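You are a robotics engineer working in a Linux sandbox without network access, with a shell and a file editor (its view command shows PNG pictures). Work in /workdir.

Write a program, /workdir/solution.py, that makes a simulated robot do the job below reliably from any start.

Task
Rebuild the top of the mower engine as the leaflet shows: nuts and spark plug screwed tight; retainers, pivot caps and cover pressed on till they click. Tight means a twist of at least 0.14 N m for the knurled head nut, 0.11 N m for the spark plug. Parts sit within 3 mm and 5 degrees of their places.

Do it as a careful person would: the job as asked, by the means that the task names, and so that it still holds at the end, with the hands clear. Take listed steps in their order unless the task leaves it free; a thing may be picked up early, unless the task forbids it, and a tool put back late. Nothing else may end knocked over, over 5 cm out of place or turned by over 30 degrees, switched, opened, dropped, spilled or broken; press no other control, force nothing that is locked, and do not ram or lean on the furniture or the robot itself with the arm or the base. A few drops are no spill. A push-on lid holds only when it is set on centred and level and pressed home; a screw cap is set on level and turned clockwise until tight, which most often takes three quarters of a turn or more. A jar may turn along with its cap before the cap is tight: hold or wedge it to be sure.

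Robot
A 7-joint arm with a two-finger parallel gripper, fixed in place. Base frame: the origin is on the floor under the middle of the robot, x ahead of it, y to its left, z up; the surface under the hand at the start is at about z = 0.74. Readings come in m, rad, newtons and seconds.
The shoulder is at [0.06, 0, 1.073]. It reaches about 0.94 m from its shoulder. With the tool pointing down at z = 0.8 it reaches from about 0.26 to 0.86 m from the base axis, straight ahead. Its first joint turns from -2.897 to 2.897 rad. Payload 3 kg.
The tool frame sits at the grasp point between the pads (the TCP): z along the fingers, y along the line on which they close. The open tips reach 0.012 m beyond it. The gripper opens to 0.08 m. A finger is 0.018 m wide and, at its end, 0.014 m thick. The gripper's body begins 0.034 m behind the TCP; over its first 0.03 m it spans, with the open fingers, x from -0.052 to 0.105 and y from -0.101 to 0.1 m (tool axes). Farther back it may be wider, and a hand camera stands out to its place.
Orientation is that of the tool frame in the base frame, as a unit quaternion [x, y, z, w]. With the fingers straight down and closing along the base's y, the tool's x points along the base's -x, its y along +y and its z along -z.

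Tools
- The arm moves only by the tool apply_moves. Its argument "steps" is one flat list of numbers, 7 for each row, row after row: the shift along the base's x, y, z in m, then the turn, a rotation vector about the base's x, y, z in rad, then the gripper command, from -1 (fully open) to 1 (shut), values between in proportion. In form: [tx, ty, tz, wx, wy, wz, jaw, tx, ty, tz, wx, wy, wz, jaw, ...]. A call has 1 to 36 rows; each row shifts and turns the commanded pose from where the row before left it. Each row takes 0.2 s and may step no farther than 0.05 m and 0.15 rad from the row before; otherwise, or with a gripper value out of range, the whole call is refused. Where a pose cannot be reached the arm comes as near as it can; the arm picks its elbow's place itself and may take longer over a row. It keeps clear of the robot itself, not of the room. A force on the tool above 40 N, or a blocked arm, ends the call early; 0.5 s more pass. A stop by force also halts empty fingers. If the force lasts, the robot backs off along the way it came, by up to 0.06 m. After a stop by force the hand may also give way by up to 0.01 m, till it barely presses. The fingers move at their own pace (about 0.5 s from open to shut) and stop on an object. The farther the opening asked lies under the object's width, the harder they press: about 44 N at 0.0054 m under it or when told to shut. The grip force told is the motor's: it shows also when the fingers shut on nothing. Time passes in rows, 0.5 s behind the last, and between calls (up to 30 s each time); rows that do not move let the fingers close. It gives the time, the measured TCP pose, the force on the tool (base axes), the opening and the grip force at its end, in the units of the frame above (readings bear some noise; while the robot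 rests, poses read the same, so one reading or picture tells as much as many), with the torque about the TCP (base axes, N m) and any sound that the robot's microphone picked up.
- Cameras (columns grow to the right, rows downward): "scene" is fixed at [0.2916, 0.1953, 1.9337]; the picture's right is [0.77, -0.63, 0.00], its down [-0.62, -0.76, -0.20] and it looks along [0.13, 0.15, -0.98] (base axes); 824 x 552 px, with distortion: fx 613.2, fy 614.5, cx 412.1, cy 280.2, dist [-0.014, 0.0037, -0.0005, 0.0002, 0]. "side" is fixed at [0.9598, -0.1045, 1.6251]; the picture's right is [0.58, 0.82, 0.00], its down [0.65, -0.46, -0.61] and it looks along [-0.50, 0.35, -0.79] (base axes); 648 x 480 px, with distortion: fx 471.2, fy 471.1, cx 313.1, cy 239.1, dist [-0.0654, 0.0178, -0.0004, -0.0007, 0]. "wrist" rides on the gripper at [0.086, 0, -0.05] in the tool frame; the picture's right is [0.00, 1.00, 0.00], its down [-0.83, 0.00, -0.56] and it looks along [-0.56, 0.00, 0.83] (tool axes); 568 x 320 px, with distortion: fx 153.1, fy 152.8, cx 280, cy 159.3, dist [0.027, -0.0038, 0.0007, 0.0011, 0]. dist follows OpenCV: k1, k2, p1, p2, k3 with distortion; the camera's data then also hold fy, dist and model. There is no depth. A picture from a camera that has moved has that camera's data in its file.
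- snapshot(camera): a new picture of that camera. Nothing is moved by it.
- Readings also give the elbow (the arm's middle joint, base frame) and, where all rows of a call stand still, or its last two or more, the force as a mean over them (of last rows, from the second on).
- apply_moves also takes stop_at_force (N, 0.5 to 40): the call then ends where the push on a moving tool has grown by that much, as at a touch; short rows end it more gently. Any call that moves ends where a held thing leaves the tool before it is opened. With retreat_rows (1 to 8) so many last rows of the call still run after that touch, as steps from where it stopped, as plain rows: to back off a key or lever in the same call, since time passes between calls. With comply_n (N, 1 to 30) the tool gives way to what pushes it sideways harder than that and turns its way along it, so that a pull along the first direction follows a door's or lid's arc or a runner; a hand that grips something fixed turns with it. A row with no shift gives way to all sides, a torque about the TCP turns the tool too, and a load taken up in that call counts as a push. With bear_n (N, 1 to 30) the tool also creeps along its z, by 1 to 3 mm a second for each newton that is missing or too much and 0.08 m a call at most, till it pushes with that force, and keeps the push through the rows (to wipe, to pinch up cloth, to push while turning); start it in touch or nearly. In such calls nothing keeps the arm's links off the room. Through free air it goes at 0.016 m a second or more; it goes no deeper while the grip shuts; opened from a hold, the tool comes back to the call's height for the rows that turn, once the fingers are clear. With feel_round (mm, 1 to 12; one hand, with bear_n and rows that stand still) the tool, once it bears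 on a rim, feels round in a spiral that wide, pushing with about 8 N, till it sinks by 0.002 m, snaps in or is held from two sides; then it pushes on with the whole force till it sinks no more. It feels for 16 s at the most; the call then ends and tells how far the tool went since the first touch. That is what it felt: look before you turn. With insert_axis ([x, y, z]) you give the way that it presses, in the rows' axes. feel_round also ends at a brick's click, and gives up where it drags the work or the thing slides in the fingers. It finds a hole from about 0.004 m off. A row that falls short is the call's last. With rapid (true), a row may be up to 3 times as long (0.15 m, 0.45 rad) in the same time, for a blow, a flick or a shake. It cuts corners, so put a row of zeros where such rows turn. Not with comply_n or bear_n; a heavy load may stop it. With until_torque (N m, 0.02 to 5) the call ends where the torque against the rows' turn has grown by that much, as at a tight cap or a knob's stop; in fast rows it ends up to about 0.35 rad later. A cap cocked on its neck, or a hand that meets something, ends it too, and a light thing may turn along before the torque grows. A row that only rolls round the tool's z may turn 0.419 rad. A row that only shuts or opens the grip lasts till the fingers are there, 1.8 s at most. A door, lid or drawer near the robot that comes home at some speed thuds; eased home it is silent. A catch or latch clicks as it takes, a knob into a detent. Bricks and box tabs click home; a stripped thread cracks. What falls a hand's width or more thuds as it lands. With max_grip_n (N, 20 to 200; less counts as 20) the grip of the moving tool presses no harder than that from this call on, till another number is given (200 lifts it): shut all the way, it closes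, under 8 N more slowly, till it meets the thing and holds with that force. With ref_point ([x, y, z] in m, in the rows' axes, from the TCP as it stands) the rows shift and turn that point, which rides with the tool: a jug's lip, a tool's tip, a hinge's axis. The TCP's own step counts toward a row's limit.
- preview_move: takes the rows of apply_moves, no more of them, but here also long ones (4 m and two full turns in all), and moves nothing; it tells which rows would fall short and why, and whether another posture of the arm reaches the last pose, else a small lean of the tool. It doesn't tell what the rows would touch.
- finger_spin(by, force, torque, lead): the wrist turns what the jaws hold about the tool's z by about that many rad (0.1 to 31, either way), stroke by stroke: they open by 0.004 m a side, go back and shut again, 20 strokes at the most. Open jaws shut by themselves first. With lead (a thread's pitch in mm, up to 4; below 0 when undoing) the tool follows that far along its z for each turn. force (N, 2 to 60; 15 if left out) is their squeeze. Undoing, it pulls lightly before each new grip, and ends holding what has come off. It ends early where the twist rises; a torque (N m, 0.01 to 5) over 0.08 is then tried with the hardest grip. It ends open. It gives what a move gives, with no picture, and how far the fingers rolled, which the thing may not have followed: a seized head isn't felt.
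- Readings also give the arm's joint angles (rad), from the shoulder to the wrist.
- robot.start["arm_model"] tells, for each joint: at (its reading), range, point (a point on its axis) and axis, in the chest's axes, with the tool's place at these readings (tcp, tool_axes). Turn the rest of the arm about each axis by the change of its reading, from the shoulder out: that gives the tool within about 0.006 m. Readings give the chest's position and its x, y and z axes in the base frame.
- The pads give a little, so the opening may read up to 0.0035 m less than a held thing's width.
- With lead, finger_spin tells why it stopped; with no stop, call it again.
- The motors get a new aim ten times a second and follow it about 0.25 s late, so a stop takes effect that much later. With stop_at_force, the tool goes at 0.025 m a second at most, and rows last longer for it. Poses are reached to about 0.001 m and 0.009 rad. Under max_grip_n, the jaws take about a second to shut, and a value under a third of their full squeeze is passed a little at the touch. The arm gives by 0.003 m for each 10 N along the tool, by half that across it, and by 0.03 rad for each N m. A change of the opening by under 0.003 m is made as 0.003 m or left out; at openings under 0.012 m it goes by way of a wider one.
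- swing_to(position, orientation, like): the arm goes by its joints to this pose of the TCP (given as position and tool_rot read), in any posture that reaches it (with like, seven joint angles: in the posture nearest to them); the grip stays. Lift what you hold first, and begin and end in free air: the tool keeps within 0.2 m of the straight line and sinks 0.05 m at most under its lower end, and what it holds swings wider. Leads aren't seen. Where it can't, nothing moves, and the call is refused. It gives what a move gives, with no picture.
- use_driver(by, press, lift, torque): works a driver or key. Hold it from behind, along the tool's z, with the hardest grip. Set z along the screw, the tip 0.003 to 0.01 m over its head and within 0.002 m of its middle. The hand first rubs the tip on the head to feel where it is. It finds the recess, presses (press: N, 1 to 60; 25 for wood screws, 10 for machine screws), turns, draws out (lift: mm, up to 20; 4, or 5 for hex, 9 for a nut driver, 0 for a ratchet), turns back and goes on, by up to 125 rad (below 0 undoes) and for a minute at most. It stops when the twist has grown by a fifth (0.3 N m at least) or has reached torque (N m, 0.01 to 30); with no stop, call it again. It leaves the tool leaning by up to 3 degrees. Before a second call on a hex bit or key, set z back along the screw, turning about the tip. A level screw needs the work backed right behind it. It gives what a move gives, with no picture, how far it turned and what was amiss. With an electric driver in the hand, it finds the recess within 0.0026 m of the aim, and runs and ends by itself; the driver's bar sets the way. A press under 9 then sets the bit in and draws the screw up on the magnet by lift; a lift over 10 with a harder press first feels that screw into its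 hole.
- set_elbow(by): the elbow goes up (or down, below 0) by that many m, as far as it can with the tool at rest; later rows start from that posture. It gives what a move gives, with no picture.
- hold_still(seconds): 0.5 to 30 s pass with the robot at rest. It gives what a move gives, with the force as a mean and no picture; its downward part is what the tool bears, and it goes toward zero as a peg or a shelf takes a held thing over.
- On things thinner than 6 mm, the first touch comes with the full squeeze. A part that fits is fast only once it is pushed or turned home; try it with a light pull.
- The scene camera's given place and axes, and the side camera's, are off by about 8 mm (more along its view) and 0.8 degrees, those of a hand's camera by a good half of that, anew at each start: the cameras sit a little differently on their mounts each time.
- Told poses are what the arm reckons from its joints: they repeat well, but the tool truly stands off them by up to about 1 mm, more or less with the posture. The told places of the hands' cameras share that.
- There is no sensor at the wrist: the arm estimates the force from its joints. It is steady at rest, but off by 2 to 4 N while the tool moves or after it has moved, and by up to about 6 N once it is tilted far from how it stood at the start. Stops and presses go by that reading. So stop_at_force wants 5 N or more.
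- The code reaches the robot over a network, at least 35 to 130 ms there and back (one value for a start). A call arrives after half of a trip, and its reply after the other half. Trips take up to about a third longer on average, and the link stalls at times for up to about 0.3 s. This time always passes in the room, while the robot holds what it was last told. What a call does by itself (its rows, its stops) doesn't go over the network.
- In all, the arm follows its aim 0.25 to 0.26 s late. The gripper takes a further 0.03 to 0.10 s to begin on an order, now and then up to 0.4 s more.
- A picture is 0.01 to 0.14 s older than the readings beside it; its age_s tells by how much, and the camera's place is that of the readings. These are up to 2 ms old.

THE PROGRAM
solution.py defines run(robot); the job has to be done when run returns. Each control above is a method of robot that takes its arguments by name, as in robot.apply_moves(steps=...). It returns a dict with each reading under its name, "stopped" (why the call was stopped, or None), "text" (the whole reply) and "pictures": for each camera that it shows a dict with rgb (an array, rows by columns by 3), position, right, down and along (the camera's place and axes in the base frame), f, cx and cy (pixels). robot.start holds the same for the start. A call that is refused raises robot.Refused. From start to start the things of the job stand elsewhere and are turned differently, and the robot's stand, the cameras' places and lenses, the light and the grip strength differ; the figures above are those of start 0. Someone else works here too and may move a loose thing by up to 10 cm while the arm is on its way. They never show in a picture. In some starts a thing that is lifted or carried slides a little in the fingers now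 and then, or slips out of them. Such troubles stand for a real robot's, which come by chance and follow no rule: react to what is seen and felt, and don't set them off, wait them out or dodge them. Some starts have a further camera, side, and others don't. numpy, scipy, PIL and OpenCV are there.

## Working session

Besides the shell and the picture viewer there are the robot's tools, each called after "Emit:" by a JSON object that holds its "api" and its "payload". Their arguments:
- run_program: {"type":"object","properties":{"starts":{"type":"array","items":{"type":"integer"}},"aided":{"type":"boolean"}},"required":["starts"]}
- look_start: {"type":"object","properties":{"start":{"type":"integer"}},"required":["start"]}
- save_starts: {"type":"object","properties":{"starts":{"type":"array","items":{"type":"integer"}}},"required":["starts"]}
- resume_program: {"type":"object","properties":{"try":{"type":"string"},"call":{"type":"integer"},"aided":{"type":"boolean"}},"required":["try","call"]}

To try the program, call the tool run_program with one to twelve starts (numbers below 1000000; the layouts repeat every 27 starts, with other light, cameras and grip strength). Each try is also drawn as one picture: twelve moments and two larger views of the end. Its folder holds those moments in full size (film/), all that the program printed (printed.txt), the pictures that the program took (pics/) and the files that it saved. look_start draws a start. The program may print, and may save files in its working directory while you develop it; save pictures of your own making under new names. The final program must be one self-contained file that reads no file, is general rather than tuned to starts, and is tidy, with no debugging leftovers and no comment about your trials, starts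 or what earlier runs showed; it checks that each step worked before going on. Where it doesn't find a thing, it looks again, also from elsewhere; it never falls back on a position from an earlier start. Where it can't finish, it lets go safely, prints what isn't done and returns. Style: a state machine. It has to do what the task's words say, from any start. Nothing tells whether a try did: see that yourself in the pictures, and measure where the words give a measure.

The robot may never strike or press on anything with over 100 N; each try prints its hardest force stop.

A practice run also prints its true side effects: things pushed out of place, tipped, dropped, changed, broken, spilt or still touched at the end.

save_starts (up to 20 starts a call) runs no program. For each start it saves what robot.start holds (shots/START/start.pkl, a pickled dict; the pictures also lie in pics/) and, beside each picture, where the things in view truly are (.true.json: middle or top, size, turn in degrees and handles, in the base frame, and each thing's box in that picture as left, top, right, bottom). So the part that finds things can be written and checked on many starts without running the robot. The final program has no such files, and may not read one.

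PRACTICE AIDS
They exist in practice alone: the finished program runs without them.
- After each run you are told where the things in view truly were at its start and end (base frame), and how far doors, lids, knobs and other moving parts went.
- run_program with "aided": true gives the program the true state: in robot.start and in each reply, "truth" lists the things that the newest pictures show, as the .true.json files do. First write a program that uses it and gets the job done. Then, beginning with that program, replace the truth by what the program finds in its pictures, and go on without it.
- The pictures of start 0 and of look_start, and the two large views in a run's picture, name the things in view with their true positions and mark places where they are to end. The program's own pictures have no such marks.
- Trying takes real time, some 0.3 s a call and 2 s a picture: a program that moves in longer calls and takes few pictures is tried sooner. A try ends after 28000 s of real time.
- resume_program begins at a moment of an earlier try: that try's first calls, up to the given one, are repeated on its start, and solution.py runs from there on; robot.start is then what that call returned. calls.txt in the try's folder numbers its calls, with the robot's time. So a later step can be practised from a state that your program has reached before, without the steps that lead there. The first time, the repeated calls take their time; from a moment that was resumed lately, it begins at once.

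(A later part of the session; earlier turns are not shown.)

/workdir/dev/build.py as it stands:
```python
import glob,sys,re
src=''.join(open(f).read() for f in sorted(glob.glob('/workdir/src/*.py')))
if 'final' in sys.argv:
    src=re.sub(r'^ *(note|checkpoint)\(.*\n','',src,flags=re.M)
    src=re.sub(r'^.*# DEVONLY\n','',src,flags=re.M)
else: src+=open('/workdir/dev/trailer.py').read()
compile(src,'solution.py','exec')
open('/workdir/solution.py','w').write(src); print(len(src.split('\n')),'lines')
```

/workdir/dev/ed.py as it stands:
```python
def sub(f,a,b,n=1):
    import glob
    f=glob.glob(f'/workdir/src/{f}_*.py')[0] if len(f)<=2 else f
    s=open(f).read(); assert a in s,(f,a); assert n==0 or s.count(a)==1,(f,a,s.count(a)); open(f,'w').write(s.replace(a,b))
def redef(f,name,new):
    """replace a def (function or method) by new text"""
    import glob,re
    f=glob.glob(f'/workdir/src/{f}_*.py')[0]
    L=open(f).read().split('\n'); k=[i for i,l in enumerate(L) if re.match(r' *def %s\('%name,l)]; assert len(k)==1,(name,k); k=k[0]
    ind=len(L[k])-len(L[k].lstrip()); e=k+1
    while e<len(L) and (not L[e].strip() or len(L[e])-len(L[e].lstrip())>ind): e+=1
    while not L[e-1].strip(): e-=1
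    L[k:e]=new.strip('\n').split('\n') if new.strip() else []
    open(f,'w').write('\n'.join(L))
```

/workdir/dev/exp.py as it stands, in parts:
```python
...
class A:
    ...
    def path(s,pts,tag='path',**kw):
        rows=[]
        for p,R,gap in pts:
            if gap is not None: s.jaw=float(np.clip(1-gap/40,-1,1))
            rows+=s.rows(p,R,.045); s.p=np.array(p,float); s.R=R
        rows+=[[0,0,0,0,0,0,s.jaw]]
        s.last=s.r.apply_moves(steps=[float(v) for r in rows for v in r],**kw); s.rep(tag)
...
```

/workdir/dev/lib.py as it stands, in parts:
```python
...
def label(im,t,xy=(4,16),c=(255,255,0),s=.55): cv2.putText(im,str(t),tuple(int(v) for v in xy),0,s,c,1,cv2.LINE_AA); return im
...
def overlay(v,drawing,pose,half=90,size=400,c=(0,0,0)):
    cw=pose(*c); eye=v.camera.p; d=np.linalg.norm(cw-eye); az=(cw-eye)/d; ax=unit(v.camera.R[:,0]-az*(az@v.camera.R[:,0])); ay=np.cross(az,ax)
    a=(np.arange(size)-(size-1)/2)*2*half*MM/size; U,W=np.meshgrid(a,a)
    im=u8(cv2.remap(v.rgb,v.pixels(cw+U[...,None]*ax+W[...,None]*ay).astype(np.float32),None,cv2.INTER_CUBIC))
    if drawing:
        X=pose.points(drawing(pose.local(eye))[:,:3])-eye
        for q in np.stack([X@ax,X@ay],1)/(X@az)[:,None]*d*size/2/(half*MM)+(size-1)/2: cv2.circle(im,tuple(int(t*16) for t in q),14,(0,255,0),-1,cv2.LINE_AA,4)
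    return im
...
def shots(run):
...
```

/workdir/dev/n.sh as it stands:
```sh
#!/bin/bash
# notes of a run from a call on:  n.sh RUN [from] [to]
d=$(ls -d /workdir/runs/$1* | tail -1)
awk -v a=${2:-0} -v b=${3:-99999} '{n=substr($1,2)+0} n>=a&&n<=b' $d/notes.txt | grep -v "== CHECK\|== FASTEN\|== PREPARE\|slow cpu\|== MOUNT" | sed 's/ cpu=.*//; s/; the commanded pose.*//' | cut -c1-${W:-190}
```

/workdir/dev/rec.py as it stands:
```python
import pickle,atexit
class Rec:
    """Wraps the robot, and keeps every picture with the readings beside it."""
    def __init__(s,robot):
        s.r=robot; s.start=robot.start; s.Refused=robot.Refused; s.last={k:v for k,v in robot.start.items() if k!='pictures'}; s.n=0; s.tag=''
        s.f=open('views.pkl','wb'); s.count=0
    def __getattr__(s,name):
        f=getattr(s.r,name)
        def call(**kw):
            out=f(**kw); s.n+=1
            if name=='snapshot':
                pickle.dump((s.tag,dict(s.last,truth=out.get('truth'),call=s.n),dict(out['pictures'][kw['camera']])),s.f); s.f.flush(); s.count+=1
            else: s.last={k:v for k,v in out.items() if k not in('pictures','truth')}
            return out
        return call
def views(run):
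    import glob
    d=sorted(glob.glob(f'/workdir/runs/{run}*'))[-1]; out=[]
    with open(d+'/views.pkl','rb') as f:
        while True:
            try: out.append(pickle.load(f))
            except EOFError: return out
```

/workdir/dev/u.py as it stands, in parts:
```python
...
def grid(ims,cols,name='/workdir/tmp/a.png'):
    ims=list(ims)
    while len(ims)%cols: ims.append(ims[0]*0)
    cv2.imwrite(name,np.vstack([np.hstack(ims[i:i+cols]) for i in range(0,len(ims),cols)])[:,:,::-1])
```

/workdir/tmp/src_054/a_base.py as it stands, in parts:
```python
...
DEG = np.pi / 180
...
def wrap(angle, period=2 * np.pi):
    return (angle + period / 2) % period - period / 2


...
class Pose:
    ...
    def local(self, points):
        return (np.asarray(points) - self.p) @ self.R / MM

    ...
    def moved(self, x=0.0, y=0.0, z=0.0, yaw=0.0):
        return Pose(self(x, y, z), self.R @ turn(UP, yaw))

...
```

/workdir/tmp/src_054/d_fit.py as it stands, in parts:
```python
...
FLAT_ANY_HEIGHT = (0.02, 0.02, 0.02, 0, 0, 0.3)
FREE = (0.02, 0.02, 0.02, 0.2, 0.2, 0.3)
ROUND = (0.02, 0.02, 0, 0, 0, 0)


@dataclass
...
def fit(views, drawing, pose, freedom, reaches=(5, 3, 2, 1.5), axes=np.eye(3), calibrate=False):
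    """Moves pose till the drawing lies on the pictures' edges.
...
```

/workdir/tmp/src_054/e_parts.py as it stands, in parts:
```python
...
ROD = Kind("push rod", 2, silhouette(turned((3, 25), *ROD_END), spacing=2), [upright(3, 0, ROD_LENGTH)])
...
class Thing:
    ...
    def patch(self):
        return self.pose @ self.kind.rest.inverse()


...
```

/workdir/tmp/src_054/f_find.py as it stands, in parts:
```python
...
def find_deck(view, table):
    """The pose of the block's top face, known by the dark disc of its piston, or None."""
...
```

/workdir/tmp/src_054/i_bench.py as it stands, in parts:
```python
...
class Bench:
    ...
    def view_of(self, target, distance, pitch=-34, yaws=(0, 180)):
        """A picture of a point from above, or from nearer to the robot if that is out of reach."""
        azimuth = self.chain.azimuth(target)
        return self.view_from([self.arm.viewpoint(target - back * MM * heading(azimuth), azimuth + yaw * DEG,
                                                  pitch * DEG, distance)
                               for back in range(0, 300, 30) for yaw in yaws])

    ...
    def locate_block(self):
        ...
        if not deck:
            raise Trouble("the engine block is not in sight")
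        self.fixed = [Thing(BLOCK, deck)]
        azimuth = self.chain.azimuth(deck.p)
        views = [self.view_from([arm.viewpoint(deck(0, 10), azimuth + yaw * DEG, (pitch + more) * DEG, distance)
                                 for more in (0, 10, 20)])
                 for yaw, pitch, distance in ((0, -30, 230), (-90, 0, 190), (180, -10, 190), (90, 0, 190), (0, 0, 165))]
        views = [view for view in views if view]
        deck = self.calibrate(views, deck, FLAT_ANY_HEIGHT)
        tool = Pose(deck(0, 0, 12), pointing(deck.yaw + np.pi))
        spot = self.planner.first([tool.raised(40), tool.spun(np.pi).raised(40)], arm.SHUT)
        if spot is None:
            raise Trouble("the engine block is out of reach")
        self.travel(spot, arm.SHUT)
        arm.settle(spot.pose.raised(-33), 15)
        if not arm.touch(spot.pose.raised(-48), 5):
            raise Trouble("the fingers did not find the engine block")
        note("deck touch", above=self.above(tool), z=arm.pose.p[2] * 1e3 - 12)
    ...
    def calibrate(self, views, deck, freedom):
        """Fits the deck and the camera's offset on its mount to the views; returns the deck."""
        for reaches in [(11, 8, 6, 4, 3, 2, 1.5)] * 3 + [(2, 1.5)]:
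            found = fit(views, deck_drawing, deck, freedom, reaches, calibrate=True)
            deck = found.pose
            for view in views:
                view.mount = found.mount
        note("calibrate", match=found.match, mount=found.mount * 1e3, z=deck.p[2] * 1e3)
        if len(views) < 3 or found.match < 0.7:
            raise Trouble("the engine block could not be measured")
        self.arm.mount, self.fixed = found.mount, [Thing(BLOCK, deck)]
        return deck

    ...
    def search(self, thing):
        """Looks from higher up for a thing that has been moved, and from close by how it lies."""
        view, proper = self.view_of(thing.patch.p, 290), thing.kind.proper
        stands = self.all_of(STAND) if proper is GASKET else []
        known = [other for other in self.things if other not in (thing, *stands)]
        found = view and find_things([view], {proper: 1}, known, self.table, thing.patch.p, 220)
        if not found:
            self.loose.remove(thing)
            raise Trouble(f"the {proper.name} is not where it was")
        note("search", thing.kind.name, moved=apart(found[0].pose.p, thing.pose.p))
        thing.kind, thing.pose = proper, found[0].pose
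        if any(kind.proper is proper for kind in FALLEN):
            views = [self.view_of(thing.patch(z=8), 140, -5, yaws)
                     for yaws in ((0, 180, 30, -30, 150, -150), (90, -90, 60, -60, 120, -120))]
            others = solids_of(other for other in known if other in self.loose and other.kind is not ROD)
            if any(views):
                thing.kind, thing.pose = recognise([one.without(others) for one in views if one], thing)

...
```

```bash
cd /workdir && dev/n.sh 054_start14 0 45 | head -20; cat > tmp/c14.py <<'E'
import sys; sys.path.insert(0,'/workdir/dev')
from lib import *
V=shots('054_start14')[:16]
for i,v in enumerate(V): print(i,v.call,v.tag)
good=V[15].mount; deck=shots('054_start14')[20].deck; m=shots('054_start14')[20].mount
ims=[]
for v in V[1:8]:
    v.mount=m; ims.append(label(overlay(v,deck_drawing,deck,110,330),v.call))
    v.mount=np.zeros(6)
for v in V[1:3]:
    d=find_deck(v,0.74); print(d and (deck.local(d.p),wrap(d.yaw-deck.yaw)/DEG))
print(m*1e3)
grid(ims,4)
E
python tmp/c14.py
```

```text
[2 v1 t0] == LOCATE gasket
[18 v7 t29] calibrate match=0.62 mount=(0.44,4.5,6.1,0.96,4.3,-3.9) z=898.7
[18 v7 t29] TROUBLE the engine block could not be measured 
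[18 v7 t29] == RECOVER gasket
[19 v7 t32] == LOCATE gasket
[35 v13 t60] calibrate match=0.90 mount=(0.92,4.5,5.5,-0.28,2.4,-0.02) z=899.4
[38 v13 t68] deck touch above=0.49 z=899.9
[38 v13 t68] calibrate match=0.90 mount=(0.88,4.9,5.1,0.29,2.6,-0.61) z=899.9
[39 v13 t69] == SURVEY gasket
0 1 __init__ __init__ __init__ __init__
1 2 __init__ __init__ __init__ run
2 4 view_from view_of locate_block on_locate
3 8 view_from locate_block on_locate run
4 10 view_from locate_block on_locate run
5 14 view_from locate_block on_locate run
6 16 view_from locate_block on_locate run
7 18 view_from locate_block on_locate run
8 21 view_from view_of locate_block on_locate
9 23 view_from locate_block on_locate run
10 27 view_from locate_block on_locate run
11 31 view_from locate_block on_locate run
12 33 view_from locate_block on_locate run
13 35 view_from locate_block on_locate run
14 41 view_from view_of survey on_survey
15 45 view_from view_of survey on_survey
None
(array([ 2.86168012, -4.89595924,  7.08422846]), np.float64(-179.95531243714152))
[ 0.8835318   4.87448041  5.1103123   0.28514428  2.59788825 -0.60528015]
```

View /workdir/tmp/a.png

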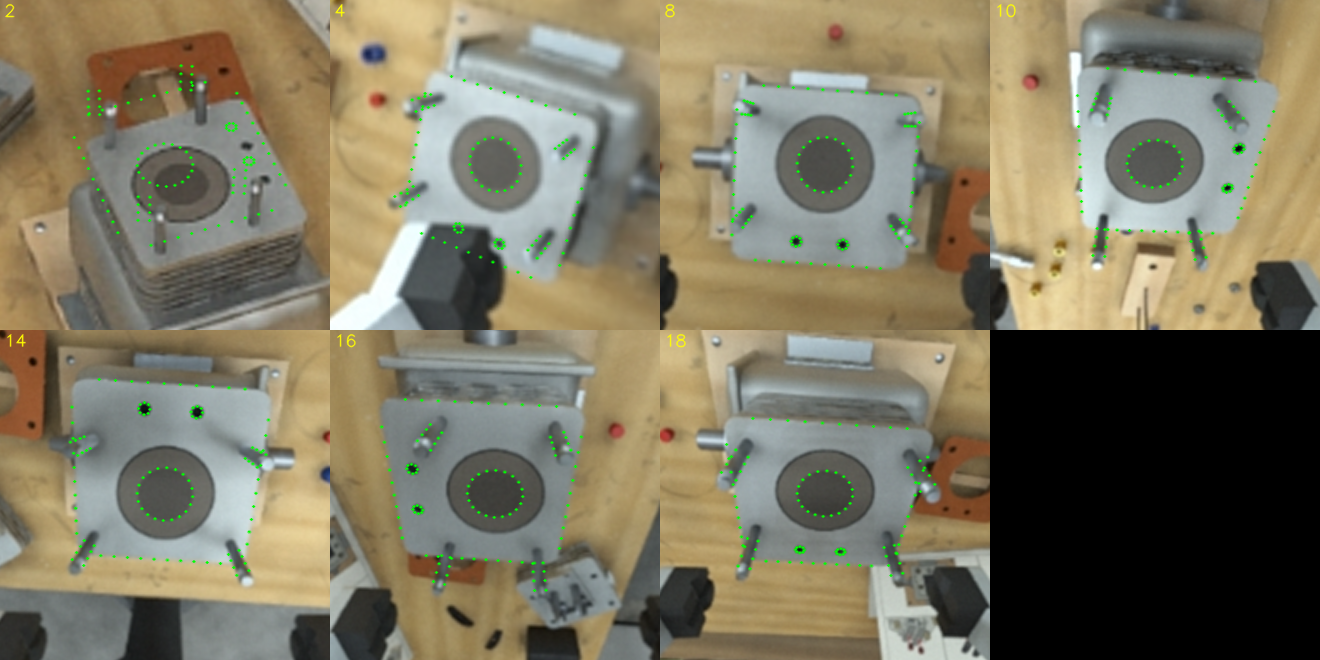

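```bash
cd /workdir && python - <<'E'
import sys; sys.path.insert(0,'/workdir/dev')
from ed import *
sub('i','''        deck = self.calibrate(views, deck, FLAT_ANY_HEIGHT)
''','''        deck = max((fit(views, deck_drawing, deck.moved(yaw=yaw * DEG), FLAT_ANY_HEIGHT, WIDE_SEARCH, calibrate=True)
                    for yaw in range(0, 360, 90)), key=lambda found: found.match).pose
        deck = self.calibrate(views, deck, FLAT_ANY_HEIGHT)
''')
sub('i','[(11, 8, 6, 4, 3, 2, 1.5)] * 3','[WIDE_SEARCH] * 3')
sub('i','found.match < 0.7:','found.match < 0.73:')
sub('d','''ROUND = (0.02, 0.02, 0, 0, 0, 0)
''','''ROUND = (0.02, 0.02, 0, 0, 0, 0)
WIDE_SEARCH = (11, 8, 6, 4, 3, 2, 1.5)
''')
sub('i','''        view, proper = self.view_of(thing.patch.p, 290), thing.kind.proper
''','''        view, proper = thing.kind is not ROD and self.view_of(thing.patch.p, 290), thing.kind.proper
''')
E
cat > tmp/c14b.py <<'E'
import sys,time; sys.path.insert(0,'/workdir/dev')
from lib import *
V=shots('054_start14')[:16]
for v in V: v.mount=np.zeros(6)
d=find_deck(V[2],0.74); t0=time.time()
print([fit(V[3:8],deck_drawing,d.moved(yaw=y*DEG),FLAT_ANY_HEIGHT,WIDE_SEARCH,calibrate=True).match for y in (0,90,180,270)],time.time()-t0)
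E
python tmp/c14b.py; python dev/build.py
```

```text
[np.float64(0.6111111111111112), np.float64(0.1814814814814815), np.float64(0.9166666666666666), np.float64(0.22407407407407406)] 0.34461379051208496
2540 lines
```

Emit:
{"api": "run_program", "payload": {"starts": [4,15,16,17,18,19,20,21,22,23,24,25], "aided": true}}

```text
start 4: the program ran to its end; ended at 2037 s after 1195 calls; force stops 0; side effects: none; picture: runs/055_start4/film.png
truly, at the start (base frame, m): copper head gasket middle [0.244, 0.627, 0.755], turned -58.0 degrees; cylinder head middle [0.17, 0.448, 0.78], turned -127.0 degrees; push rod middle [0.606, 0.213, 0.808], turned -50.0 degrees; valve spring middle [0.332, 0.27, 0.75], turned 159.0 degrees; rocker arm middle [0.146, 0.718, 0.745], turned -90.0 degrees; push rod middle [0.638, 0.172, 0.808], turned -50.0 degrees; valve spring middle [0.383, 0.134, 0.75], turned 82.0 degrees; rocker arm middle [0.079, 0.527, 0.745], turned -57.0 degrees; knurled head nut middle [0.459, 0.089, 0.749], turned 25.0 degrees; knurled head nut middle [0.405, 0.199, 0.749], turned -5.0 degrees; knurled head nut middle [0.601, 0.391, 0.749], turned -139.0 degrees; knurled head nut middle [0.567, 0.045, 0.749], turned -4.0 degrees; spark plug middle [0.459, 0.517, 0.75], turned -12.0 degrees; spring retainer middle [0.742, 0.386, 0.744], turned 114.0 degrees; spring retainer middle [0.471, 0.143, 0.744], turned 146.0 degrees; red pivot cap middle [0.778, 0.241, 0.748], turned 175.0 degrees
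truly, at the end (base frame, m): copper head gasket middle [0.386, 0.387, 0.901], turned -45.0 degrees; cylinder head middle [0.387, 0.388, 0.942], turned -45.0 degrees; push rod middle [0.429, 0.407, 0.903], turned -43.0 degrees; valve spring middle [0.368, 0.391, 0.945], turned -111.0 degrees; rocker arm middle [0.411, 0.389, 0.971], turned -43.0 degrees; push rod middle [0.408, 0.429, 0.903], turned -60.0 degrees; valve spring middle [0.392, 0.369, 0.945], turned 83.0 degrees; rocker arm middle [0.387, 0.411, 0.971], turned 137.0 degrees; knurled head nut middle [0.39, 0.322, 0.944], turned 180.0 degrees; knurled head nut middle [0.369, 0.437, 0.944], turned 44.0 degrees; knurled head nut middle [0.322, 0.39, 0.944], turned -92.0 degrees; knurled head nut middle [0.437, 0.369, 0.944], turned -180.0 degrees; spark plug middle [0.356, 0.356, 0.958], turned -155.0 degrees; spring retainer middle [0.369, 0.392, 0.96], turned 116.0 degrees; spring retainer middle [0.391, 0.369, 0.96], turned 150.0 degrees; red pivot cap middle [0.41, 0.388, 0.978], turned -48.0 degrees
Trouble: there is no room to scoop the gasket up.
Trouble: there is no room to scoop the gasket up.
Trouble: there is no room to scoop the gasket up.
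Trouble: there is no room to scoop the gasket up.
Trouble: the arm was stopped on its way.
The engine's top is rebuilt.

start 15: the program ran to its end; ended at 2055 s after 1111 calls; force stops 0; side effects: none; picture: runs/055_start15/film.png
truly, at the start (base frame, m): copper head gasket middle [0.279, 0.599, 0.755], turned -43.0 degrees; cylinder head middle [0.173, 0.428, 0.78], turned -89.0 degrees; push rod middle [0.607, 0.232, 0.808], turned -30.0 degrees; valve spring middle [0.56, 0.353, 0.75], turned 21.0 degrees; rocker arm middle [0.399, 0.602, 0.745], turned 41.0 degrees; push rod middle [0.652, 0.204, 0.808], turned -30.0 degrees; valve spring middle [0.507, 0.141, 0.75], turned 31.0 degrees; rocker arm middle [0.136, 0.652, 0.745], turned 50.0 degrees; knurled head nut middle [0.568, 0.055, 0.749], turned -51.0 degrees; knurled head nut middle [0.364, 0.215, 0.749], turned -112.0 degrees; knurled head nut middle [0.438, 0.117, 0.749], turned 57.0 degrees; knurled head nut middle [0.392, 0.166, 0.749], turned -140.0 degrees; spark plug middle [0.676, 0.282, 0.75], turned 41.0 degrees; spring retainer middle [0.485, 0.037, 0.744], turned 6.0 degrees; spring retainer middle [0.805, 0.333, 0.744], turned -30.0 degrees; red pivot cap middle [0.261, 0.3, 0.748], turned 128.0 degrees
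truly, at the end (base frame, m): copper head gasket middle [0.386, 0.387, 0.901], turned -45.0 degrees; cylinder head middle [0.387, 0.388, 0.942], turned -45.0 degrees; push rod middle [0.429, 0.407, 0.903], turned -43.0 degrees; rocker arm middle [0.387, 0.411, 0.971], turned -43.0 degrees; push rod middle [0.406, 0.429, 0.903], turned -30.0 degrees; valve spring middle [0.392, 0.37, 0.945], turned 22.0 degrees; rocker arm middle [0.411, 0.388, 0.971], turned -43.0 degrees; knurled head nut middle [0.39, 0.323, 0.944], turned 120.0 degrees; knurled head nut middle [0.369, 0.437, 0.944], turned 11.0 degrees; knurled head nut middle [0.437, 0.369, 0.944], turned -107.0 degrees; knurled head nut middle [0.322, 0.39, 0.944], turned -30.0 degrees; spark plug middle [0.356, 0.357, 0.958], turned -175.0 degrees; spring retainer middle [0.391, 0.369, 0.96], turned 9.0 degrees; spring retainer middle [0.369, 0.392, 0.96], turned 57.0 degrees; red pivot cap middle [0.388, 0.411, 0.978], turned -111.0 degrees; red pivot cap middle [0.41, 0.389, 0.978], turned -51.0 degrees
Trouble: the push rod does not go into its hole.
Trouble: the push rod does not go into its hole.
Trouble: the push rod does not go into its hole.
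Trouble: max() iterable argument is empty.
Trouble: the push rod does not go into its hole.
Trouble: the cover does not go on.
Trouble: the cover does not go on.
The engine's top is rebuilt.

start 16: the program ran to its end; ended at 2016 s after 1110 calls; force stops 1, the hardest at 40 N; side effects: none; picture: runs/055_start16/film.png
truly, at the start (base frame, m): copper head gasket middle [0.298, 0.676, 0.755], turned -33.0 degrees; cylinder head middle [0.146, 0.537, 0.78], turned -60.0 degrees; push rod middle [0.64, 0.289, 0.808], turned -54.0 degrees; valve spring middle [0.214, 0.42, 0.75], turned 37.0 degrees; rocker arm middle [0.242, 0.816, 0.745], turned 105.0 degrees; push rod middle [0.669, 0.246, 0.808], turned -54.0 degrees; valve spring middle [0.723, 0.211, 0.75], turned -121.0 degrees; rocker arm middle [0.16, 0.75, 0.745], turned 76.0 degrees; knurled head nut middle [0.524, 0.184, 0.749], turned -122.0 degrees; knurled head nut middle [0.572, 0.428, 0.749], turned -121.0 degrees; knurled head nut middle [0.552, 0.256, 0.749], turned -95.0 degrees; knurled head nut middle [0.351, 0.277, 0.749], turned 136.0 degrees; spark plug middle [0.574, 0.361, 0.75], turned -47.0 degrees; spring retainer middle [0.611, 0.013, 0.744], turned 5.0 degrees; spring retainer middle [0.57, 0.156, 0.744], turned 39.0 degrees; red pivot cap middle [0.477, 0.568, 0.748], turned 104.0 degrees
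truly, at the end (base frame, m): copper head gasket middle [0.386, 0.458, 0.901], turned -45.0 degrees; cylinder head middle [0.387, 0.458, 0.942], turned -45.0 degrees; push rod middle [0.64, 0.289, 0.808], turned -54.0 degrees; valve spring middle [0.16, 0.571, 0.75], turned 11.0 degrees; rocker arm middle [0.242, 0.816, 0.745], turned 105.0 degrees; push rod middle [0.669, 0.246, 0.808], turned -54.0 degrees; valve spring middle [0.39, 0.439, 0.945], turned 115.0 degrees; rocker arm middle [0.699, 0.09, 0.745], turned -82.0 degrees; knurled head nut middle [0.369, 0.508, 0.944], turned 44.0 degrees; knurled head nut middle [0.437, 0.44, 0.944], turned -117.0 degrees; knurled head nut middle [0.322, 0.461, 0.944], turned 59.0 degrees; knurled head nut middle [0.39, 0.393, 0.944], turned -111.0 degrees; spark plug middle [0.356, 0.427, 0.958], turned -170.0 degrees; spring retainer middle [0.611, 0.013, 0.744], turned 5.0 degrees; spring retainer middle [0.57, 0.156, 0.744], turned 39.0 degrees; red pivot cap middle [0.478, 0.567, 0.748], turned 92.0 degrees
Trouble: the fingers did not close on the pivot cap as they should.
Trouble: the spring does not go over the valve.
Trouble: the spring does not go over the valve.
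Trouble: the spring does not go over the valve.
Trouble: the spring does not go over the valve.
Trouble: the spring does not go over the valve.
Trouble: the spring does not go over the valve.
Trouble: the spring does not go over the valve.
Trouble: the spring does not go over the valve.
Trouble: the spring does not go over the valve.
Trouble: the spring does not go over the valve.
Not done: spring, retainer, retainer, push rod, push rod, rocker, rocker, pivot cap, pivot cap, cover.

start 17: the program ran to its end; ended at 2920 s after 1564 calls; force stops 0; side effects: none; picture: runs/055_start17/film.png
truly, at the start (base frame, m): copper head gasket middle [0.313, 0.665, 0.755], turned -30.0 degrees; cylinder head middle [0.226, 0.525, 0.78], turned -36.0 degrees; push rod middle [0.655, 0.265, 0.808], turned -43.0 degrees; valve spring middle [0.562, 0.142, 0.75], turned 34.0 degrees; rocker arm middle [0.134, 0.622, 0.745], turned 156.0 degrees; push rod middle [0.693, 0.229, 0.808], turned -43.0 degrees; valve spring middle [0.264, 0.409, 0.75], turned 72.0 degrees; rocker arm middle [0.232, 0.829, 0.745], turned 115.0 degrees; knurled head nut middle [0.675, 0.108, 0.749], turned -2.0 degrees; knurled head nut middle [0.754, 0.344, 0.749], turned 135.0 degrees; knurled head nut middle [0.622, 0.049, 0.749], turned 151.0 degrees; knurled head nut middle [0.641, 0.157, 0.749], turned 167.0 degrees; spark plug middle [0.612, 0.22, 0.75], turned 10.0 degrees; spring retainer middle [0.681, -0.011, 0.744], turned 46.0 degrees; spring retainer middle [0.64, 0.413, 0.744], turned 108.0 degrees; red pivot cap middle [0.55, 0.349, 0.748], turned -172.0 degrees
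truly, at the end (base frame, m): copper head gasket middle [0.458, 0.457, 0.901], turned -45.0 degrees; cylinder head middle [0.458, 0.458, 0.942], turned -45.0 degrees; push rod middle [0.655, 0.265, 0.808], turned -43.0 degrees; valve spring middle [0.44, 0.463, 0.945], turned 124.0 degrees; rocker arm middle [0.134, 0.622, 0.745], turned 156.0 degrees; push rod middle [0.693, 0.229, 0.808], turned -43.0 degrees; valve spring middle [0.464, 0.439, 0.945], turned 71.0 degrees; rocker arm middle [0.232, 0.829, 0.745], turned 115.0 degrees; knurled head nut middle [0.393, 0.461, 0.944], turned 130.0 degrees; knurled head nut middle [0.44, 0.508, 0.944], turned 178.0 degrees; knurled head nut middle [0.508, 0.44, 0.944], turned -27.0 degrees; knurled head nut middle [0.461, 0.393, 0.944], turned -133.0 degrees; spark plug middle [0.427, 0.427, 0.958], turned -174.0 degrees; spring retainer middle [0.46, 0.455, 0.945], turned 41.0 degrees; spring retainer middle [0.463, 0.44, 0.96], turned 23.0 degrees; red pivot cap middle [0.469, 0.208, 0.748], turned -56.0 degrees
Trouble: the arm was stopped on its way.
Trouble: the arm was stopped on its way.
Trouble: the retainer is not in its place.
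Trouble: no retainer is in sight.
Trouble: no retainer is in sight.
Trouble: no retainer is in sight.
Trouble: no retainer is in sight.
Trouble: no retainer is in sight.
Trouble: no retainer is in sight.
Trouble: no retainer is in sight.
Trouble: no retainer is in sight.
Trouble: no retainer is in sight.
Trouble: no retainer is in sight.
Not done: retainer, push rod, push rod, rocker, rocker, pivot cap, pivot cap, cover.

start 18: the program ran to its end; ended at 2206 s after 1295 calls; force stops 0; side effects: none; picture: runs/055_start18/film.png
truly, at the start (base frame, m): copper head gasket middle [0.758, 0.104, 0.755], turned -107.0 degrees; cylinder head middle [0.528, 0.128, 0.78], turned 175.0 degrees; push rod middle [0.678, -0.379, 0.808], turned -94.0 degrees; valve spring middle [0.511, -0.279, 0.75], turned -148.0 degrees; rocker arm middle [0.537, 0.299, 0.745], turned 19.0 degrees; push rod middle [0.673, -0.432, 0.808], turned -94.0 degrees; valve spring middle [0.749, -0.437, 0.75], turned 61.0 degrees; rocker arm middle [0.758, 0.234, 0.745], turned -28.0 degrees; knurled head nut middle [0.715, -0.267, 0.749], turned 169.0 degrees; knurled head nut middle [0.462, -0.106, 0.749], turned 162.0 degrees; knurled head nut middle [0.642, -0.51, 0.749], turned 169.0 degrees; knurled head nut middle [0.888, -0.24, 0.749], turned -175.0 degrees; spark plug middle [0.781, -0.227, 0.75], turned -84.0 degrees; spring retainer middle [0.548, -0.52, 0.744], turned 117.0 degrees; spring retainer middle [0.672, -0.25, 0.744], turned 77.0 degrees; red pivot cap middle [0.761, -0.535, 0.748], turned -120.0 degrees
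truly, at the end (base frame, m): copper head gasket middle [0.647, -0.1, 0.901], turned -90.0 degrees; cylinder head middle [0.648, -0.101, 0.942], turned -90.0 degrees; push rod middle [0.691, -0.117, 0.903], turned -90.0 degrees; valve spring middle [0.637, -0.117, 0.945], turned 157.0 degrees; rocker arm middle [0.665, -0.117, 0.971], turned -89.0 degrees; push rod middle [0.691, -0.085, 0.903], turned -89.0 degrees; valve spring middle [0.637, -0.085, 0.945], turned -20.0 degrees; rocker arm middle [0.664, -0.085, 0.971], turned 91.0 degrees; knurled head nut middle [0.604, -0.052, 0.944], turned -132.0 degrees; knurled head nut middle [0.67, -0.052, 0.944], turned -90.0 degrees; knurled head nut middle [0.604, -0.148, 0.944], turned -118.0 degrees; knurled head nut middle [0.67, -0.148, 0.944], turned -149.0 degrees; spark plug middle [0.604, -0.101, 0.958], turned 147.0 degrees; spring retainer middle [0.638, -0.117, 0.96], turned 69.0 degrees; spring retainer middle [0.638, -0.085, 0.96], turned 112.0 degrees; red pivot cap middle [0.665, -0.085, 0.978], turned -48.0 degrees
Trouble: the fingers did not close on the retainer as they should.
Trouble: the arm was stopped on its way.
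Trouble: a swing was stopped.
Trouble: the arm was stopped on its way.
Trouble: the rocker does not go over its post.
Trouble: the rocker does not go over its post.
Trouble: the rocker does not go over its post.
Trouble: there is no room to put the rocker down.
Trouble: the rocker does not go over its post.
Trouble: the rocker does not go over its post.
Trouble: there is no room to put the rocker down.
The engine's top is rebuilt.

start 19: the program ran to its end; ended at 1674 s after 997 calls; force stops 0; side effects: none; picture: runs/055_start19/film.png
truly, at the start (base frame, m): copper head gasket middle [0.595, -0.213, 0.755], turned -147.0 degrees; cylinder head middle [0.474, -0.12, 0.78], turned -131.0 degrees; push rod middle [0.309, -0.704, 0.808], turned -136.0 degrees; valve spring middle [0.191, -0.418, 0.75], turned 165.0 degrees; rocker arm middle [0.537, -0.296, 0.745], turned -126.0 degrees; push rod middle [0.27, -0.74, 0.808], turned -136.0 degrees; valve spring middle [0.195, -0.344, 0.75], turned -168.0 degrees; rocker arm middle [0.492, -0.56, 0.745], turned -178.0 degrees; knurled head nut middle [0.276, -0.24, 0.749], turned -124.0 degrees; knurled head nut middle [0.524, -0.472, 0.749], turned -41.0 degrees; knurled head nut middle [0.119, -0.564, 0.749], turned 39.0 degrees; knurled head nut middle [0.137, -0.431, 0.749], turned 41.0 degrees; spark plug middle [0.1, -0.408, 0.75], turned 135.0 degrees; spring retainer middle [0.059, -0.481, 0.744], turned 36.0 degrees; spring retainer middle [0.031, -0.529, 0.744], turned -33.0 degrees; red pivot cap middle [0.156, -0.575, 0.748], turned 135.0 degrees
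truly, at the end (base frame, m): copper head gasket middle [0.387, -0.386, 0.901], turned -134.0 degrees; cylinder head middle [0.387, -0.387, 0.942], turned -135.0 degrees; push rod middle [0.406, -0.429, 0.903], turned -135.0 degrees; valve spring middle [0.391, -0.368, 0.945], turned 157.0 degrees; rocker arm middle [0.41, -0.388, 0.971], turned 46.0 degrees; push rod middle [0.429, -0.406, 0.903], turned -134.0 degrees; valve spring middle [0.368, -0.391, 0.945], turned 122.0 degrees; rocker arm middle [0.388, -0.412, 0.971], turned 46.0 degrees; knurled head nut middle [0.322, -0.39, 0.944], turned -44.0 degrees; knurled head nut middle [0.39, -0.322, 0.944], turned 55.0 degrees; knurled head nut middle [0.437, -0.369, 0.944], turned 106.0 degrees; knurled head nut middle [0.369, -0.437, 0.944], turned 128.0 degrees; spark plug middle [0.356, -0.356, 0.958], turned 96.0 degrees; spring retainer middle [0.391, -0.369, 0.96], turned 3.0 degrees; spring retainer middle [0.369, -0.392, 0.96], turned -110.0 degrees; red pivot cap middle [0.388, -0.411, 0.978], turned -179.0 degrees
The engine's top is rebuilt.

start 20: the program ran to its end; ended at 1867 s after 1089 calls; force stops 0; side effects: none; picture: runs/055_start20/film.png
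truly, at the start (base frame, m): copper head gasket middle [0.442, 0.572, 0.755], turned -40.0 degrees; cylinder head middle [0.098, 0.498, 0.78], turned -85.0 degrees; push rod middle [0.697, 0.157, 0.808], turned -45.0 degrees; valve spring middle [0.408, 0.469, 0.75], turned 51.0 degrees; rocker arm middle [0.167, 0.6, 0.745], turned 41.0 degrees; push rod middle [0.734, 0.119, 0.808], turned -45.0 degrees; valve spring middle [0.597, 0.228, 0.75], turned -21.0 degrees; rocker arm middle [0.354, 0.673, 0.745], turned 167.0 degrees; knurled head nut middle [0.689, 0.269, 0.749], turned -95.0 degrees; knurled head nut middle [0.854, 0.125, 0.749], turned 176.0 degrees; knurled head nut middle [0.57, 0.032, 0.749], turned -157.0 degrees; knurled head nut middle [0.575, 0.156, 0.749], turned 96.0 degrees; spark plug middle [0.749, 0.175, 0.75], turned -135.0 degrees; spring retainer middle [0.568, -0.041, 0.744], turned -89.0 degrees; spring retainer middle [0.798, 0.064, 0.744], turned -121.0 degrees; red pivot cap middle [0.283, 0.329, 0.748], turned 159.0 degrees
truly, at the end (base frame, m): copper head gasket middle [0.457, 0.316, 0.901], turned -45.0 degrees; cylinder head middle [0.458, 0.317, 0.942], turned -45.0 degrees; push rod middle [0.499, 0.336, 0.903], turned -45.0 degrees; valve spring middle [0.462, 0.298, 0.945], turned 113.0 degrees; rocker arm middle [0.459, 0.34, 0.971], turned -45.0 degrees; push rod middle [0.477, 0.358, 0.903], turned -45.0 degrees; rocker arm middle [0.482, 0.317, 0.971], turned -45.0 degrees; knurled head nut middle [0.44, 0.366, 0.944], turned 78.0 degrees; knurled head nut middle [0.393, 0.32, 0.944], turned -23.0 degrees; knurled head nut middle [0.508, 0.298, 0.944], turned 20.0 degrees; knurled head nut middle [0.461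, 0.252, 0.944], turned 105.0 degrees; spark plug middle [0.427, 0.285, 0.958], turned -172.0 degrees; spring retainer middle [0.462, 0.298, 0.96], turned -88.0 degrees; spring retainer middle [0.439, 0.321, 0.96], turned -26.0 degrees; red pivot cap middle [0.481, 0.317, 0.978], turned -65.0 degrees; valve cover middle [0.469, 0.328, 0.971], turned 135.0 degrees
The engine's top is rebuilt.

start 21: the program ran to its end; ended at 698 s after 322 calls; force stops 0; side effects: none; picture: runs/055_start21/film.png
truly, at the start (base frame, m): copper head gasket middle [0.395, 0.555, 0.755], turned -64.0 degrees; cylinder head middle [0.24, 0.427, 0.78], turned -53.0 degrees; push rod middle [0.733, 0.193, 0.808], turned -45.0 degrees; valve spring middle [0.744, 0.065, 0.75], turned -127.0 degrees; rocker arm middle [0.235, 0.824, 0.745], turned 3.0 degrees; push rod middle [0.769, 0.155, 0.808], turned -45.0 degrees; valve spring middle [0.713, 0.023, 0.75], turned 139.0 degrees; rocker arm middle [0.311, 0.663, 0.745], turned -30.0 degrees; knurled head nut middle [0.707, 0.428, 0.749], turned 14.0 degrees; knurled head nut middle [0.579, 0.005, 0.749], turned 105.0 degrees; knurled head nut middle [0.614, 0.193, 0.749], turned -68.0 degrees; knurled head nut middle [0.643, 0.28, 0.749], turned 164.0 degrees; spark plug middle [0.807, 0.184, 0.75], turned 22.0 degrees; spring retainer middle [0.625, 0.074, 0.744], turned 13.0 degrees; spring retainer middle [0.77, 0.324, 0.744], turned -80.0 degrees; red pivot cap middle [0.651, 0.408, 0.748], turned -93.0 degrees
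truly, at the end (base frame, m): copper head gasket middle [0.384, 0.574, 0.755], turned 117.0 degrees; cylinder head middle [0.24, 0.427, 0.78], turned -53.0 degrees; push rod middle [0.733, 0.193, 0.808], turned -45.0 degrees; valve spring middle [0.744, 0.065, 0.75], turned -127.0 degrees; rocker arm middle [0.235, 0.824, 0.745], turned 3.0 degrees; push rod middle [0.769, 0.155, 0.808], turned -45.0 degrees; valve spring middle [0.713, 0.023, 0.75], turned 139.0 degrees; rocker arm middle [0.005, 0.664, 0.745], turned 5.0 degrees; knurled head nut middle [0.707, 0.428, 0.749], turned 14.0 degrees; knurled head nut middle [0.579, 0.005, 0.749], turned 105.0 degrees; knurled head nut middle [0.614, 0.193, 0.749], turned -68.0 degrees; knurled head nut middle [0.643, 0.28, 0.749], turned 164.0 degrees; spark plug middle [0.807, 0.184, 0.75], turned 22.0 degrees; spring retainer middle [0.625, 0.074, 0.744], turned 13.0 degrees; spring retainer middle [0.77, 0.324, 0.744], turned -80.0 degrees; red pivot cap middle [0.651, 0.408, 0.748], turned -93.0 degrees
Trouble: the arm was stopped on its way.
Trouble: the arm was stopped on its way.
Trouble: the gasket did not tip up.
Trouble: the gasket did not tip up.
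Trouble: the gasket did not tip up.
Trouble: the gasket did not tip up.
Trouble: the gasket did not tip up.
Trouble: the gasket did not tip up.
Trouble: the gasket did not tip up.
Trouble: the gasket did not tip up.
Not done: gasket, head, nut, nut, nut, nut, spark plug, spring, spring, retainer, retainer, push rod, push rod, rocker, rocker, pivot cap, pivot cap, cover.

start 22: the program ran to its end; ended at 2230 s after 1274 calls; force stops 1, the hardest at 40 N; side effects: none; picture: runs/055_start22/film.png
truly, at the start (base frame, m): copper head gasket middle [0.171, 0.592, 0.755], turned -44.0 degrees; cylinder head middle [0.001, 0.665, 0.78], turned 40.0 degrees; push rod middle [0.58, 0.331, 0.808], turned -13.0 degrees; valve spring middle [0.393, 0.147, 0.75], turned 37.0 degrees; rocker arm middle [0.268, 0.657, 0.745], turned -126.0 degrees; push rod middle [0.631, 0.318, 0.808], turned -13.0 degrees; valve spring middle [0.421, 0.316, 0.75], turned -4.0 degrees; rocker arm middle [0.135, 0.774, 0.745], turned -21.0 degrees; knurled head nut middle [0.543, 0.085, 0.749], turned -165.0 degrees; knurled head nut middle [0.465, 0.288, 0.749], turned 32.0 degrees; knurled head nut middle [0.213, 0.307, 0.749], turned -20.0 degrees; knurled head nut middle [0.308, 0.245, 0.749], turned -125.0 degrees; spark plug middle [0.674, 0.37, 0.75], turned 45.0 degrees; spring retainer middle [0.517, 0.23, 0.744], turned 177.0 degrees; spring retainer middle [0.464, 0.501, 0.744], turned -167.0 degrees; red pivot cap middle [0.578, 0.117, 0.748], turned -64.0 degrees
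truly, at the end (base frame, m): copper head gasket middle [0.315, 0.458, 0.901], turned -45.0 degrees; cylinder head middle [0.316, 0.458, 0.942], turned -45.0 degrees; push rod middle [0.336, 0.5, 0.903], turned -45.0 degrees; valve spring middle [0.32, 0.441, 0.945], turned 36.0 degrees; rocker arm middle [0.317, 0.482, 0.971], turned -45.0 degrees; push rod middle [0.359, 0.478, 0.903], turned -35.0 degrees; valve spring middle [0.298, 0.462, 0.945], turned 69.0 degrees; rocker arm middle [0.34, 0.46, 0.971], turned 135.0 degrees; knurled head nut middle [0.32, 0.393, 0.944], turned 0.0 degrees; knurled head nut middle [0.366, 0.44, 0.944], turned 43.0 degrees; knurled head nut middle [0.252, 0.461, 0.944], turned -45.0 degrees; knurled head nut middle [0.298, 0.508, 0.944], turned -12.0 degrees; spark plug middle [0.285, 0.427, 0.958], turned -159.0 degrees; spring retainer middle [0.321, 0.44, 0.96], turned 177.0 degrees; red pivot cap middle [0.34, 0.459, 0.978], turned 66.0 degrees; red pivot cap middle [0.317, 0.482, 0.978], turned -101.0 degrees
Trouble: a swing was stopped.
Trouble: the arm was stopped on its way.
Trouble: the arm was stopped on its way.
Trouble: the spring does not go over the valve.
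Trouble: the arm was stopped on its way.
Trouble: the arm was stopped on its way.
The engine's top is rebuilt.

start 23: the program ran to its end; ended at 1090 s after 621 calls; force stops 0; side effects: none; picture: runs/055_start23/film.png
truly, at the start (base frame, m): copper head gasket middle [0.262, 0.651, 0.755], turned -45.0 degrees; cylinder head middle [0.154, 0.568, 0.78], turned 134.0 degrees; push rod middle [0.612, 0.236, 0.808], turned -46.0 degrees; valve spring middle [0.466, 0.302, 0.75], turned -56.0 degrees; rocker arm middle [0.033, 0.555, 0.745], turned 47.0 degrees; push rod middle [0.647, 0.197, 0.808], turned -46.0 degrees; valve spring middle [0.283, 0.319, 0.75], turned 80.0 degrees; rocker arm middle [0.196, 0.419, 0.745], turned 57.0 degrees; knurled head nut middle [0.265, 0.372, 0.749], turned -169.0 degrees; knurled head nut middle [0.565, 0.066, 0.749], turned -54.0 degrees; knurled head nut middle [0.541, 0.172, 0.749], turned -137.0 degrees; knurled head nut middle [0.342, 0.283, 0.749], turned -59.0 degrees; spark plug middle [0.596, 0.414, 0.75], turned -160.0 degrees; spring retainer middle [0.397, 0.273, 0.744], turned -99.0 degrees; spring retainer middle [0.325, 0.35, 0.744], turned -177.0 degrees; red pivot cap middle [0.478, 0.256, 0.748], turned -28.0 degrees
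truly, at the end (base frame, m): copper head gasket middle [0.386, 0.457, 0.901], turned -45.0 degrees; cylinder head middle [0.387, 0.457, 0.942], turned -45.0 degrees; push rod middle [0.612, 0.236, 0.808], turned -46.0 degrees; valve spring middle [0.466, 0.302, 0.75], turned -56.0 degrees; rocker arm middle [0.033, 0.555, 0.745], turned 47.0 degrees; push rod middle [0.647, 0.197, 0.808], turned -46.0 degrees; valve spring middle [0.283, 0.319, 0.75], turned 80.0 degrees; rocker arm middle [0.196, 0.419, 0.745], turned 57.0 degrees; knurled head nut middle [0.369, 0.508, 0.944], turned -52.0 degrees; knurled head nut middle [0.322, 0.461, 0.944], turned 86.0 degrees; knurled head nut middle [0.437, 0.44, 0.944], turned 40.0 degrees; knurled head nut middle [0.39, 0.393, 0.944], turned -17.0 degrees; spark plug middle [0.597, 0.398, 0.75], turned -160.0 degrees; spring retainer middle [0.397, 0.273, 0.744], turned -99.0 degrees; spring retainer middle [0.325, 0.35, 0.744], turned -177.0 degrees; red pivot cap middle [0.478, 0.256, 0.748], turned -28.0 degrees
Trouble: there is no room to put the spark plug down.
Trouble: there is no room to put the spark plug down.
Trouble: there is no room to put the spark plug down.
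Trouble: there is no room to put the spark plug down.
Trouble: there is no room to put the spark plug down.
Trouble: there is no room to put the spark plug down.
Trouble: there is no room to put the spark plug down.
Trouble: there is no room to put the spark plug down.
Trouble: there is no room to put the spark plug down.
Trouble: there is no room to put the spark plug down.
Not done: spark plug, spring, spring, retainer, retainer, push rod, push rod, rocker, rocker, pivot cap, pivot cap, cover.

start 24: the program ran to its end; ended at 1942 s after 1068 calls; force stops 0; side effects: none; picture: runs/055_start24/film.png
truly, at the start (base frame, m): copper head gasket middle [0.253, 0.694, 0.755], turned -18.0 degrees; cylinder head middle [0.112, 0.525, 0.78], turned 43.0 degrees; push rod middle [0.623, 0.41, 0.808], turned -56.0 degrees; valve spring middle [0.535, 0.156, 0.75], turned -41.0 degrees; rocker arm middle [0.018, 0.641, 0.745], turned 158.0 degrees; push rod middle [0.651, 0.365, 0.808], turned -56.0 degrees; valve spring middle [0.291, 0.341, 0.75], turned 115.0 degrees; rocker arm middle [0.198, 0.578, 0.745], turned 53.0 degrees; knurled head nut middle [0.189, 0.412, 0.749], turned 42.0 degrees; knurled head nut middle [0.638, -0.002, 0.749], turned 89.0 degrees; knurled head nut middle [0.361, 0.267, 0.749], turned 28.0 degrees; knurled head nut middle [0.623, 0.046, 0.749], turned -4.0 degrees; spark plug middle [0.726, 0.215, 0.75], turned -145.0 degrees; spring retainer middle [0.539, 0.322, 0.744], turned 5.0 degrees; spring retainer middle [0.772, 0.389, 0.744], turned 85.0 degrees; red pivot cap middle [0.524, 0.521, 0.748], turned -143.0 degrees
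truly, at the end (base frame, m): copper head gasket middle [0.386, 0.457, 0.901], turned -45.0 degrees; cylinder head middle [0.387, 0.458, 0.942], turned -45.0 degrees; push rod middle [0.429, 0.478, 0.903], turned -30.0 degrees; valve spring middle [0.369, 0.462, 0.945], turned 50.0 degrees; rocker arm middle [0.411, 0.459, 0.971], turned -44.0 degrees; push rod middle [0.406, 0.5, 0.903], turned -44.0 degrees; valve spring middle [0.391, 0.439, 0.945], turned 66.0 degrees; rocker arm middle [0.388, 0.482, 0.971], turned -44.0 degrees; knurled head nut middle [0.39, 0.393, 0.944], turned -164.0 degrees; knurled head nut middle [0.437, 0.44, 0.944], turned -101.0 degrees; knurled head nut middle [0.369, 0.508, 0.944], turned 136.0 degrees; knurled head nut middle [0.322, 0.461, 0.944], turned 131.0 degrees; spark plug middle [0.356, 0.427, 0.958], turned -159.0 degrees; spring retainer middle [0.391, 0.44, 0.96], turned -109.0 degrees; spring retainer middle [0.369, 0.462, 0.96], turned 170.0 degrees; red pivot cap middle [0.41, 0.459, 0.978], turned 160.0 degrees
Trouble: the push rod does not go into its hole.
Trouble: the push rod does not go into its hole.
Trouble: the push rod does not go into its hole.
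Trouble: max() iterable argument is empty.
Trouble: the push rod does not go into its hole.
Trouble: the push rod does not go into its hole.
Trouble: max() iterable argument is empty.
The engine's top is rebuilt.

start 25: the program ran to its end; ended at 2237 s after 918 calls; force stops 0; side effects: none; picture: runs/055_start25/film.png
truly, at the start (base frame, m): copper head gasket middle [0.49, 0.515, 0.755], turned -94.0 degrees; cylinder head middle [0.328, 0.535, 0.78], turned -175.0 degrees; push rod middle [0.474, 0.028, 0.808], turned -76.0 degrees; valve spring middle [0.367, 0.093, 0.75], turned -153.0 degrees; rocker arm middle [0.675, 0.286, 0.745], turned 64.0 degrees; push rod middle [0.486, -0.023, 0.808], turned -76.0 degrees; valve spring middle [0.657, 0.17, 0.75], turned 106.0 degrees; rocker arm middle [0.573, 0.636, 0.745], turned 8.0 degrees; knurled head nut middle [0.33, 0.319, 0.749], turned -80.0 degrees; knurled head nut middle [0.372, -0.07, 0.749], turned -143.0 degrees; knurled head nut middle [0.286, 0.093, 0.749], turned 157.0 degrees; knurled head nut middle [0.314, 0.22, 0.749], turned -122.0 degrees; spark plug middle [0.593, 0.075, 0.75], turned -75.0 degrees; spring retainer middle [0.699, 0.085, 0.744], turned -111.0 degrees; spring retainer middle [0.368, 0.023, 0.744], turned 40.0 degrees; red pivot cap middle [0.416, 0.145, 0.748], turned -112.0 degrees
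truly, at the end (base frame, m): copper head gasket middle [0.447, 0.3, 0.901], turned -90.0 degrees; cylinder head middle [0.447, 0.3, 0.942], turned -90.0 degrees; push rod middle [0.474, 0.028, 0.808], turned -76.0 degrees; valve spring middle [0.367, 0.093, 0.75], turned -153.0 degrees; rocker arm middle [0.316, 0.541, 0.745], turned 65.0 degrees; push rod middle [0.486, -0.023, 0.808], turned -76.0 degrees; valve spring middle [0.657, 0.17, 0.75], turned 106.0 degrees; rocker arm middle [0.573, 0.636, 0.745], turned 8.0 degrees; knurled head nut middle [0.47, 0.252, 0.944], turned -2.0 degrees; knurled head nut middle [0.404, 0.252, 0.944], turned -45.0 degrees; knurled head nut middle [0.286, 0.093, 0.749], turned 157.0 degrees; knurled head nut middle [0.47, 0.348, 0.944], turned -48.0 degrees; spark plug middle [0.593, 0.075, 0.75], turned -75.0 degrees; spring retainer middle [0.699, 0.085, 0.744], turned -111.0 degrees; spring retainer middle [0.368, 0.023, 0.744], turned 40.0 degrees; red pivot cap middle [0.416, 0.145, 0.748], turned -112.0 degrees
Trouble: the nut keeps moving.
Trouble: the nut keeps moving.
Trouble: the nut keeps moving.
Trouble: the nut keeps moving.
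Trouble: the nut keeps moving.
Trouble: the nut keeps moving.
Trouble: the nut keeps moving.
Trouble: the nut keeps moving.
Trouble: the nut keeps moving.
Trouble: there is no way to take the nut to its place.
Not done: nut, spark plug, spring, spring, retainer, retainer, push rod, push rod, rocker, rocker, pivot cap, pivot cap, cover.
```

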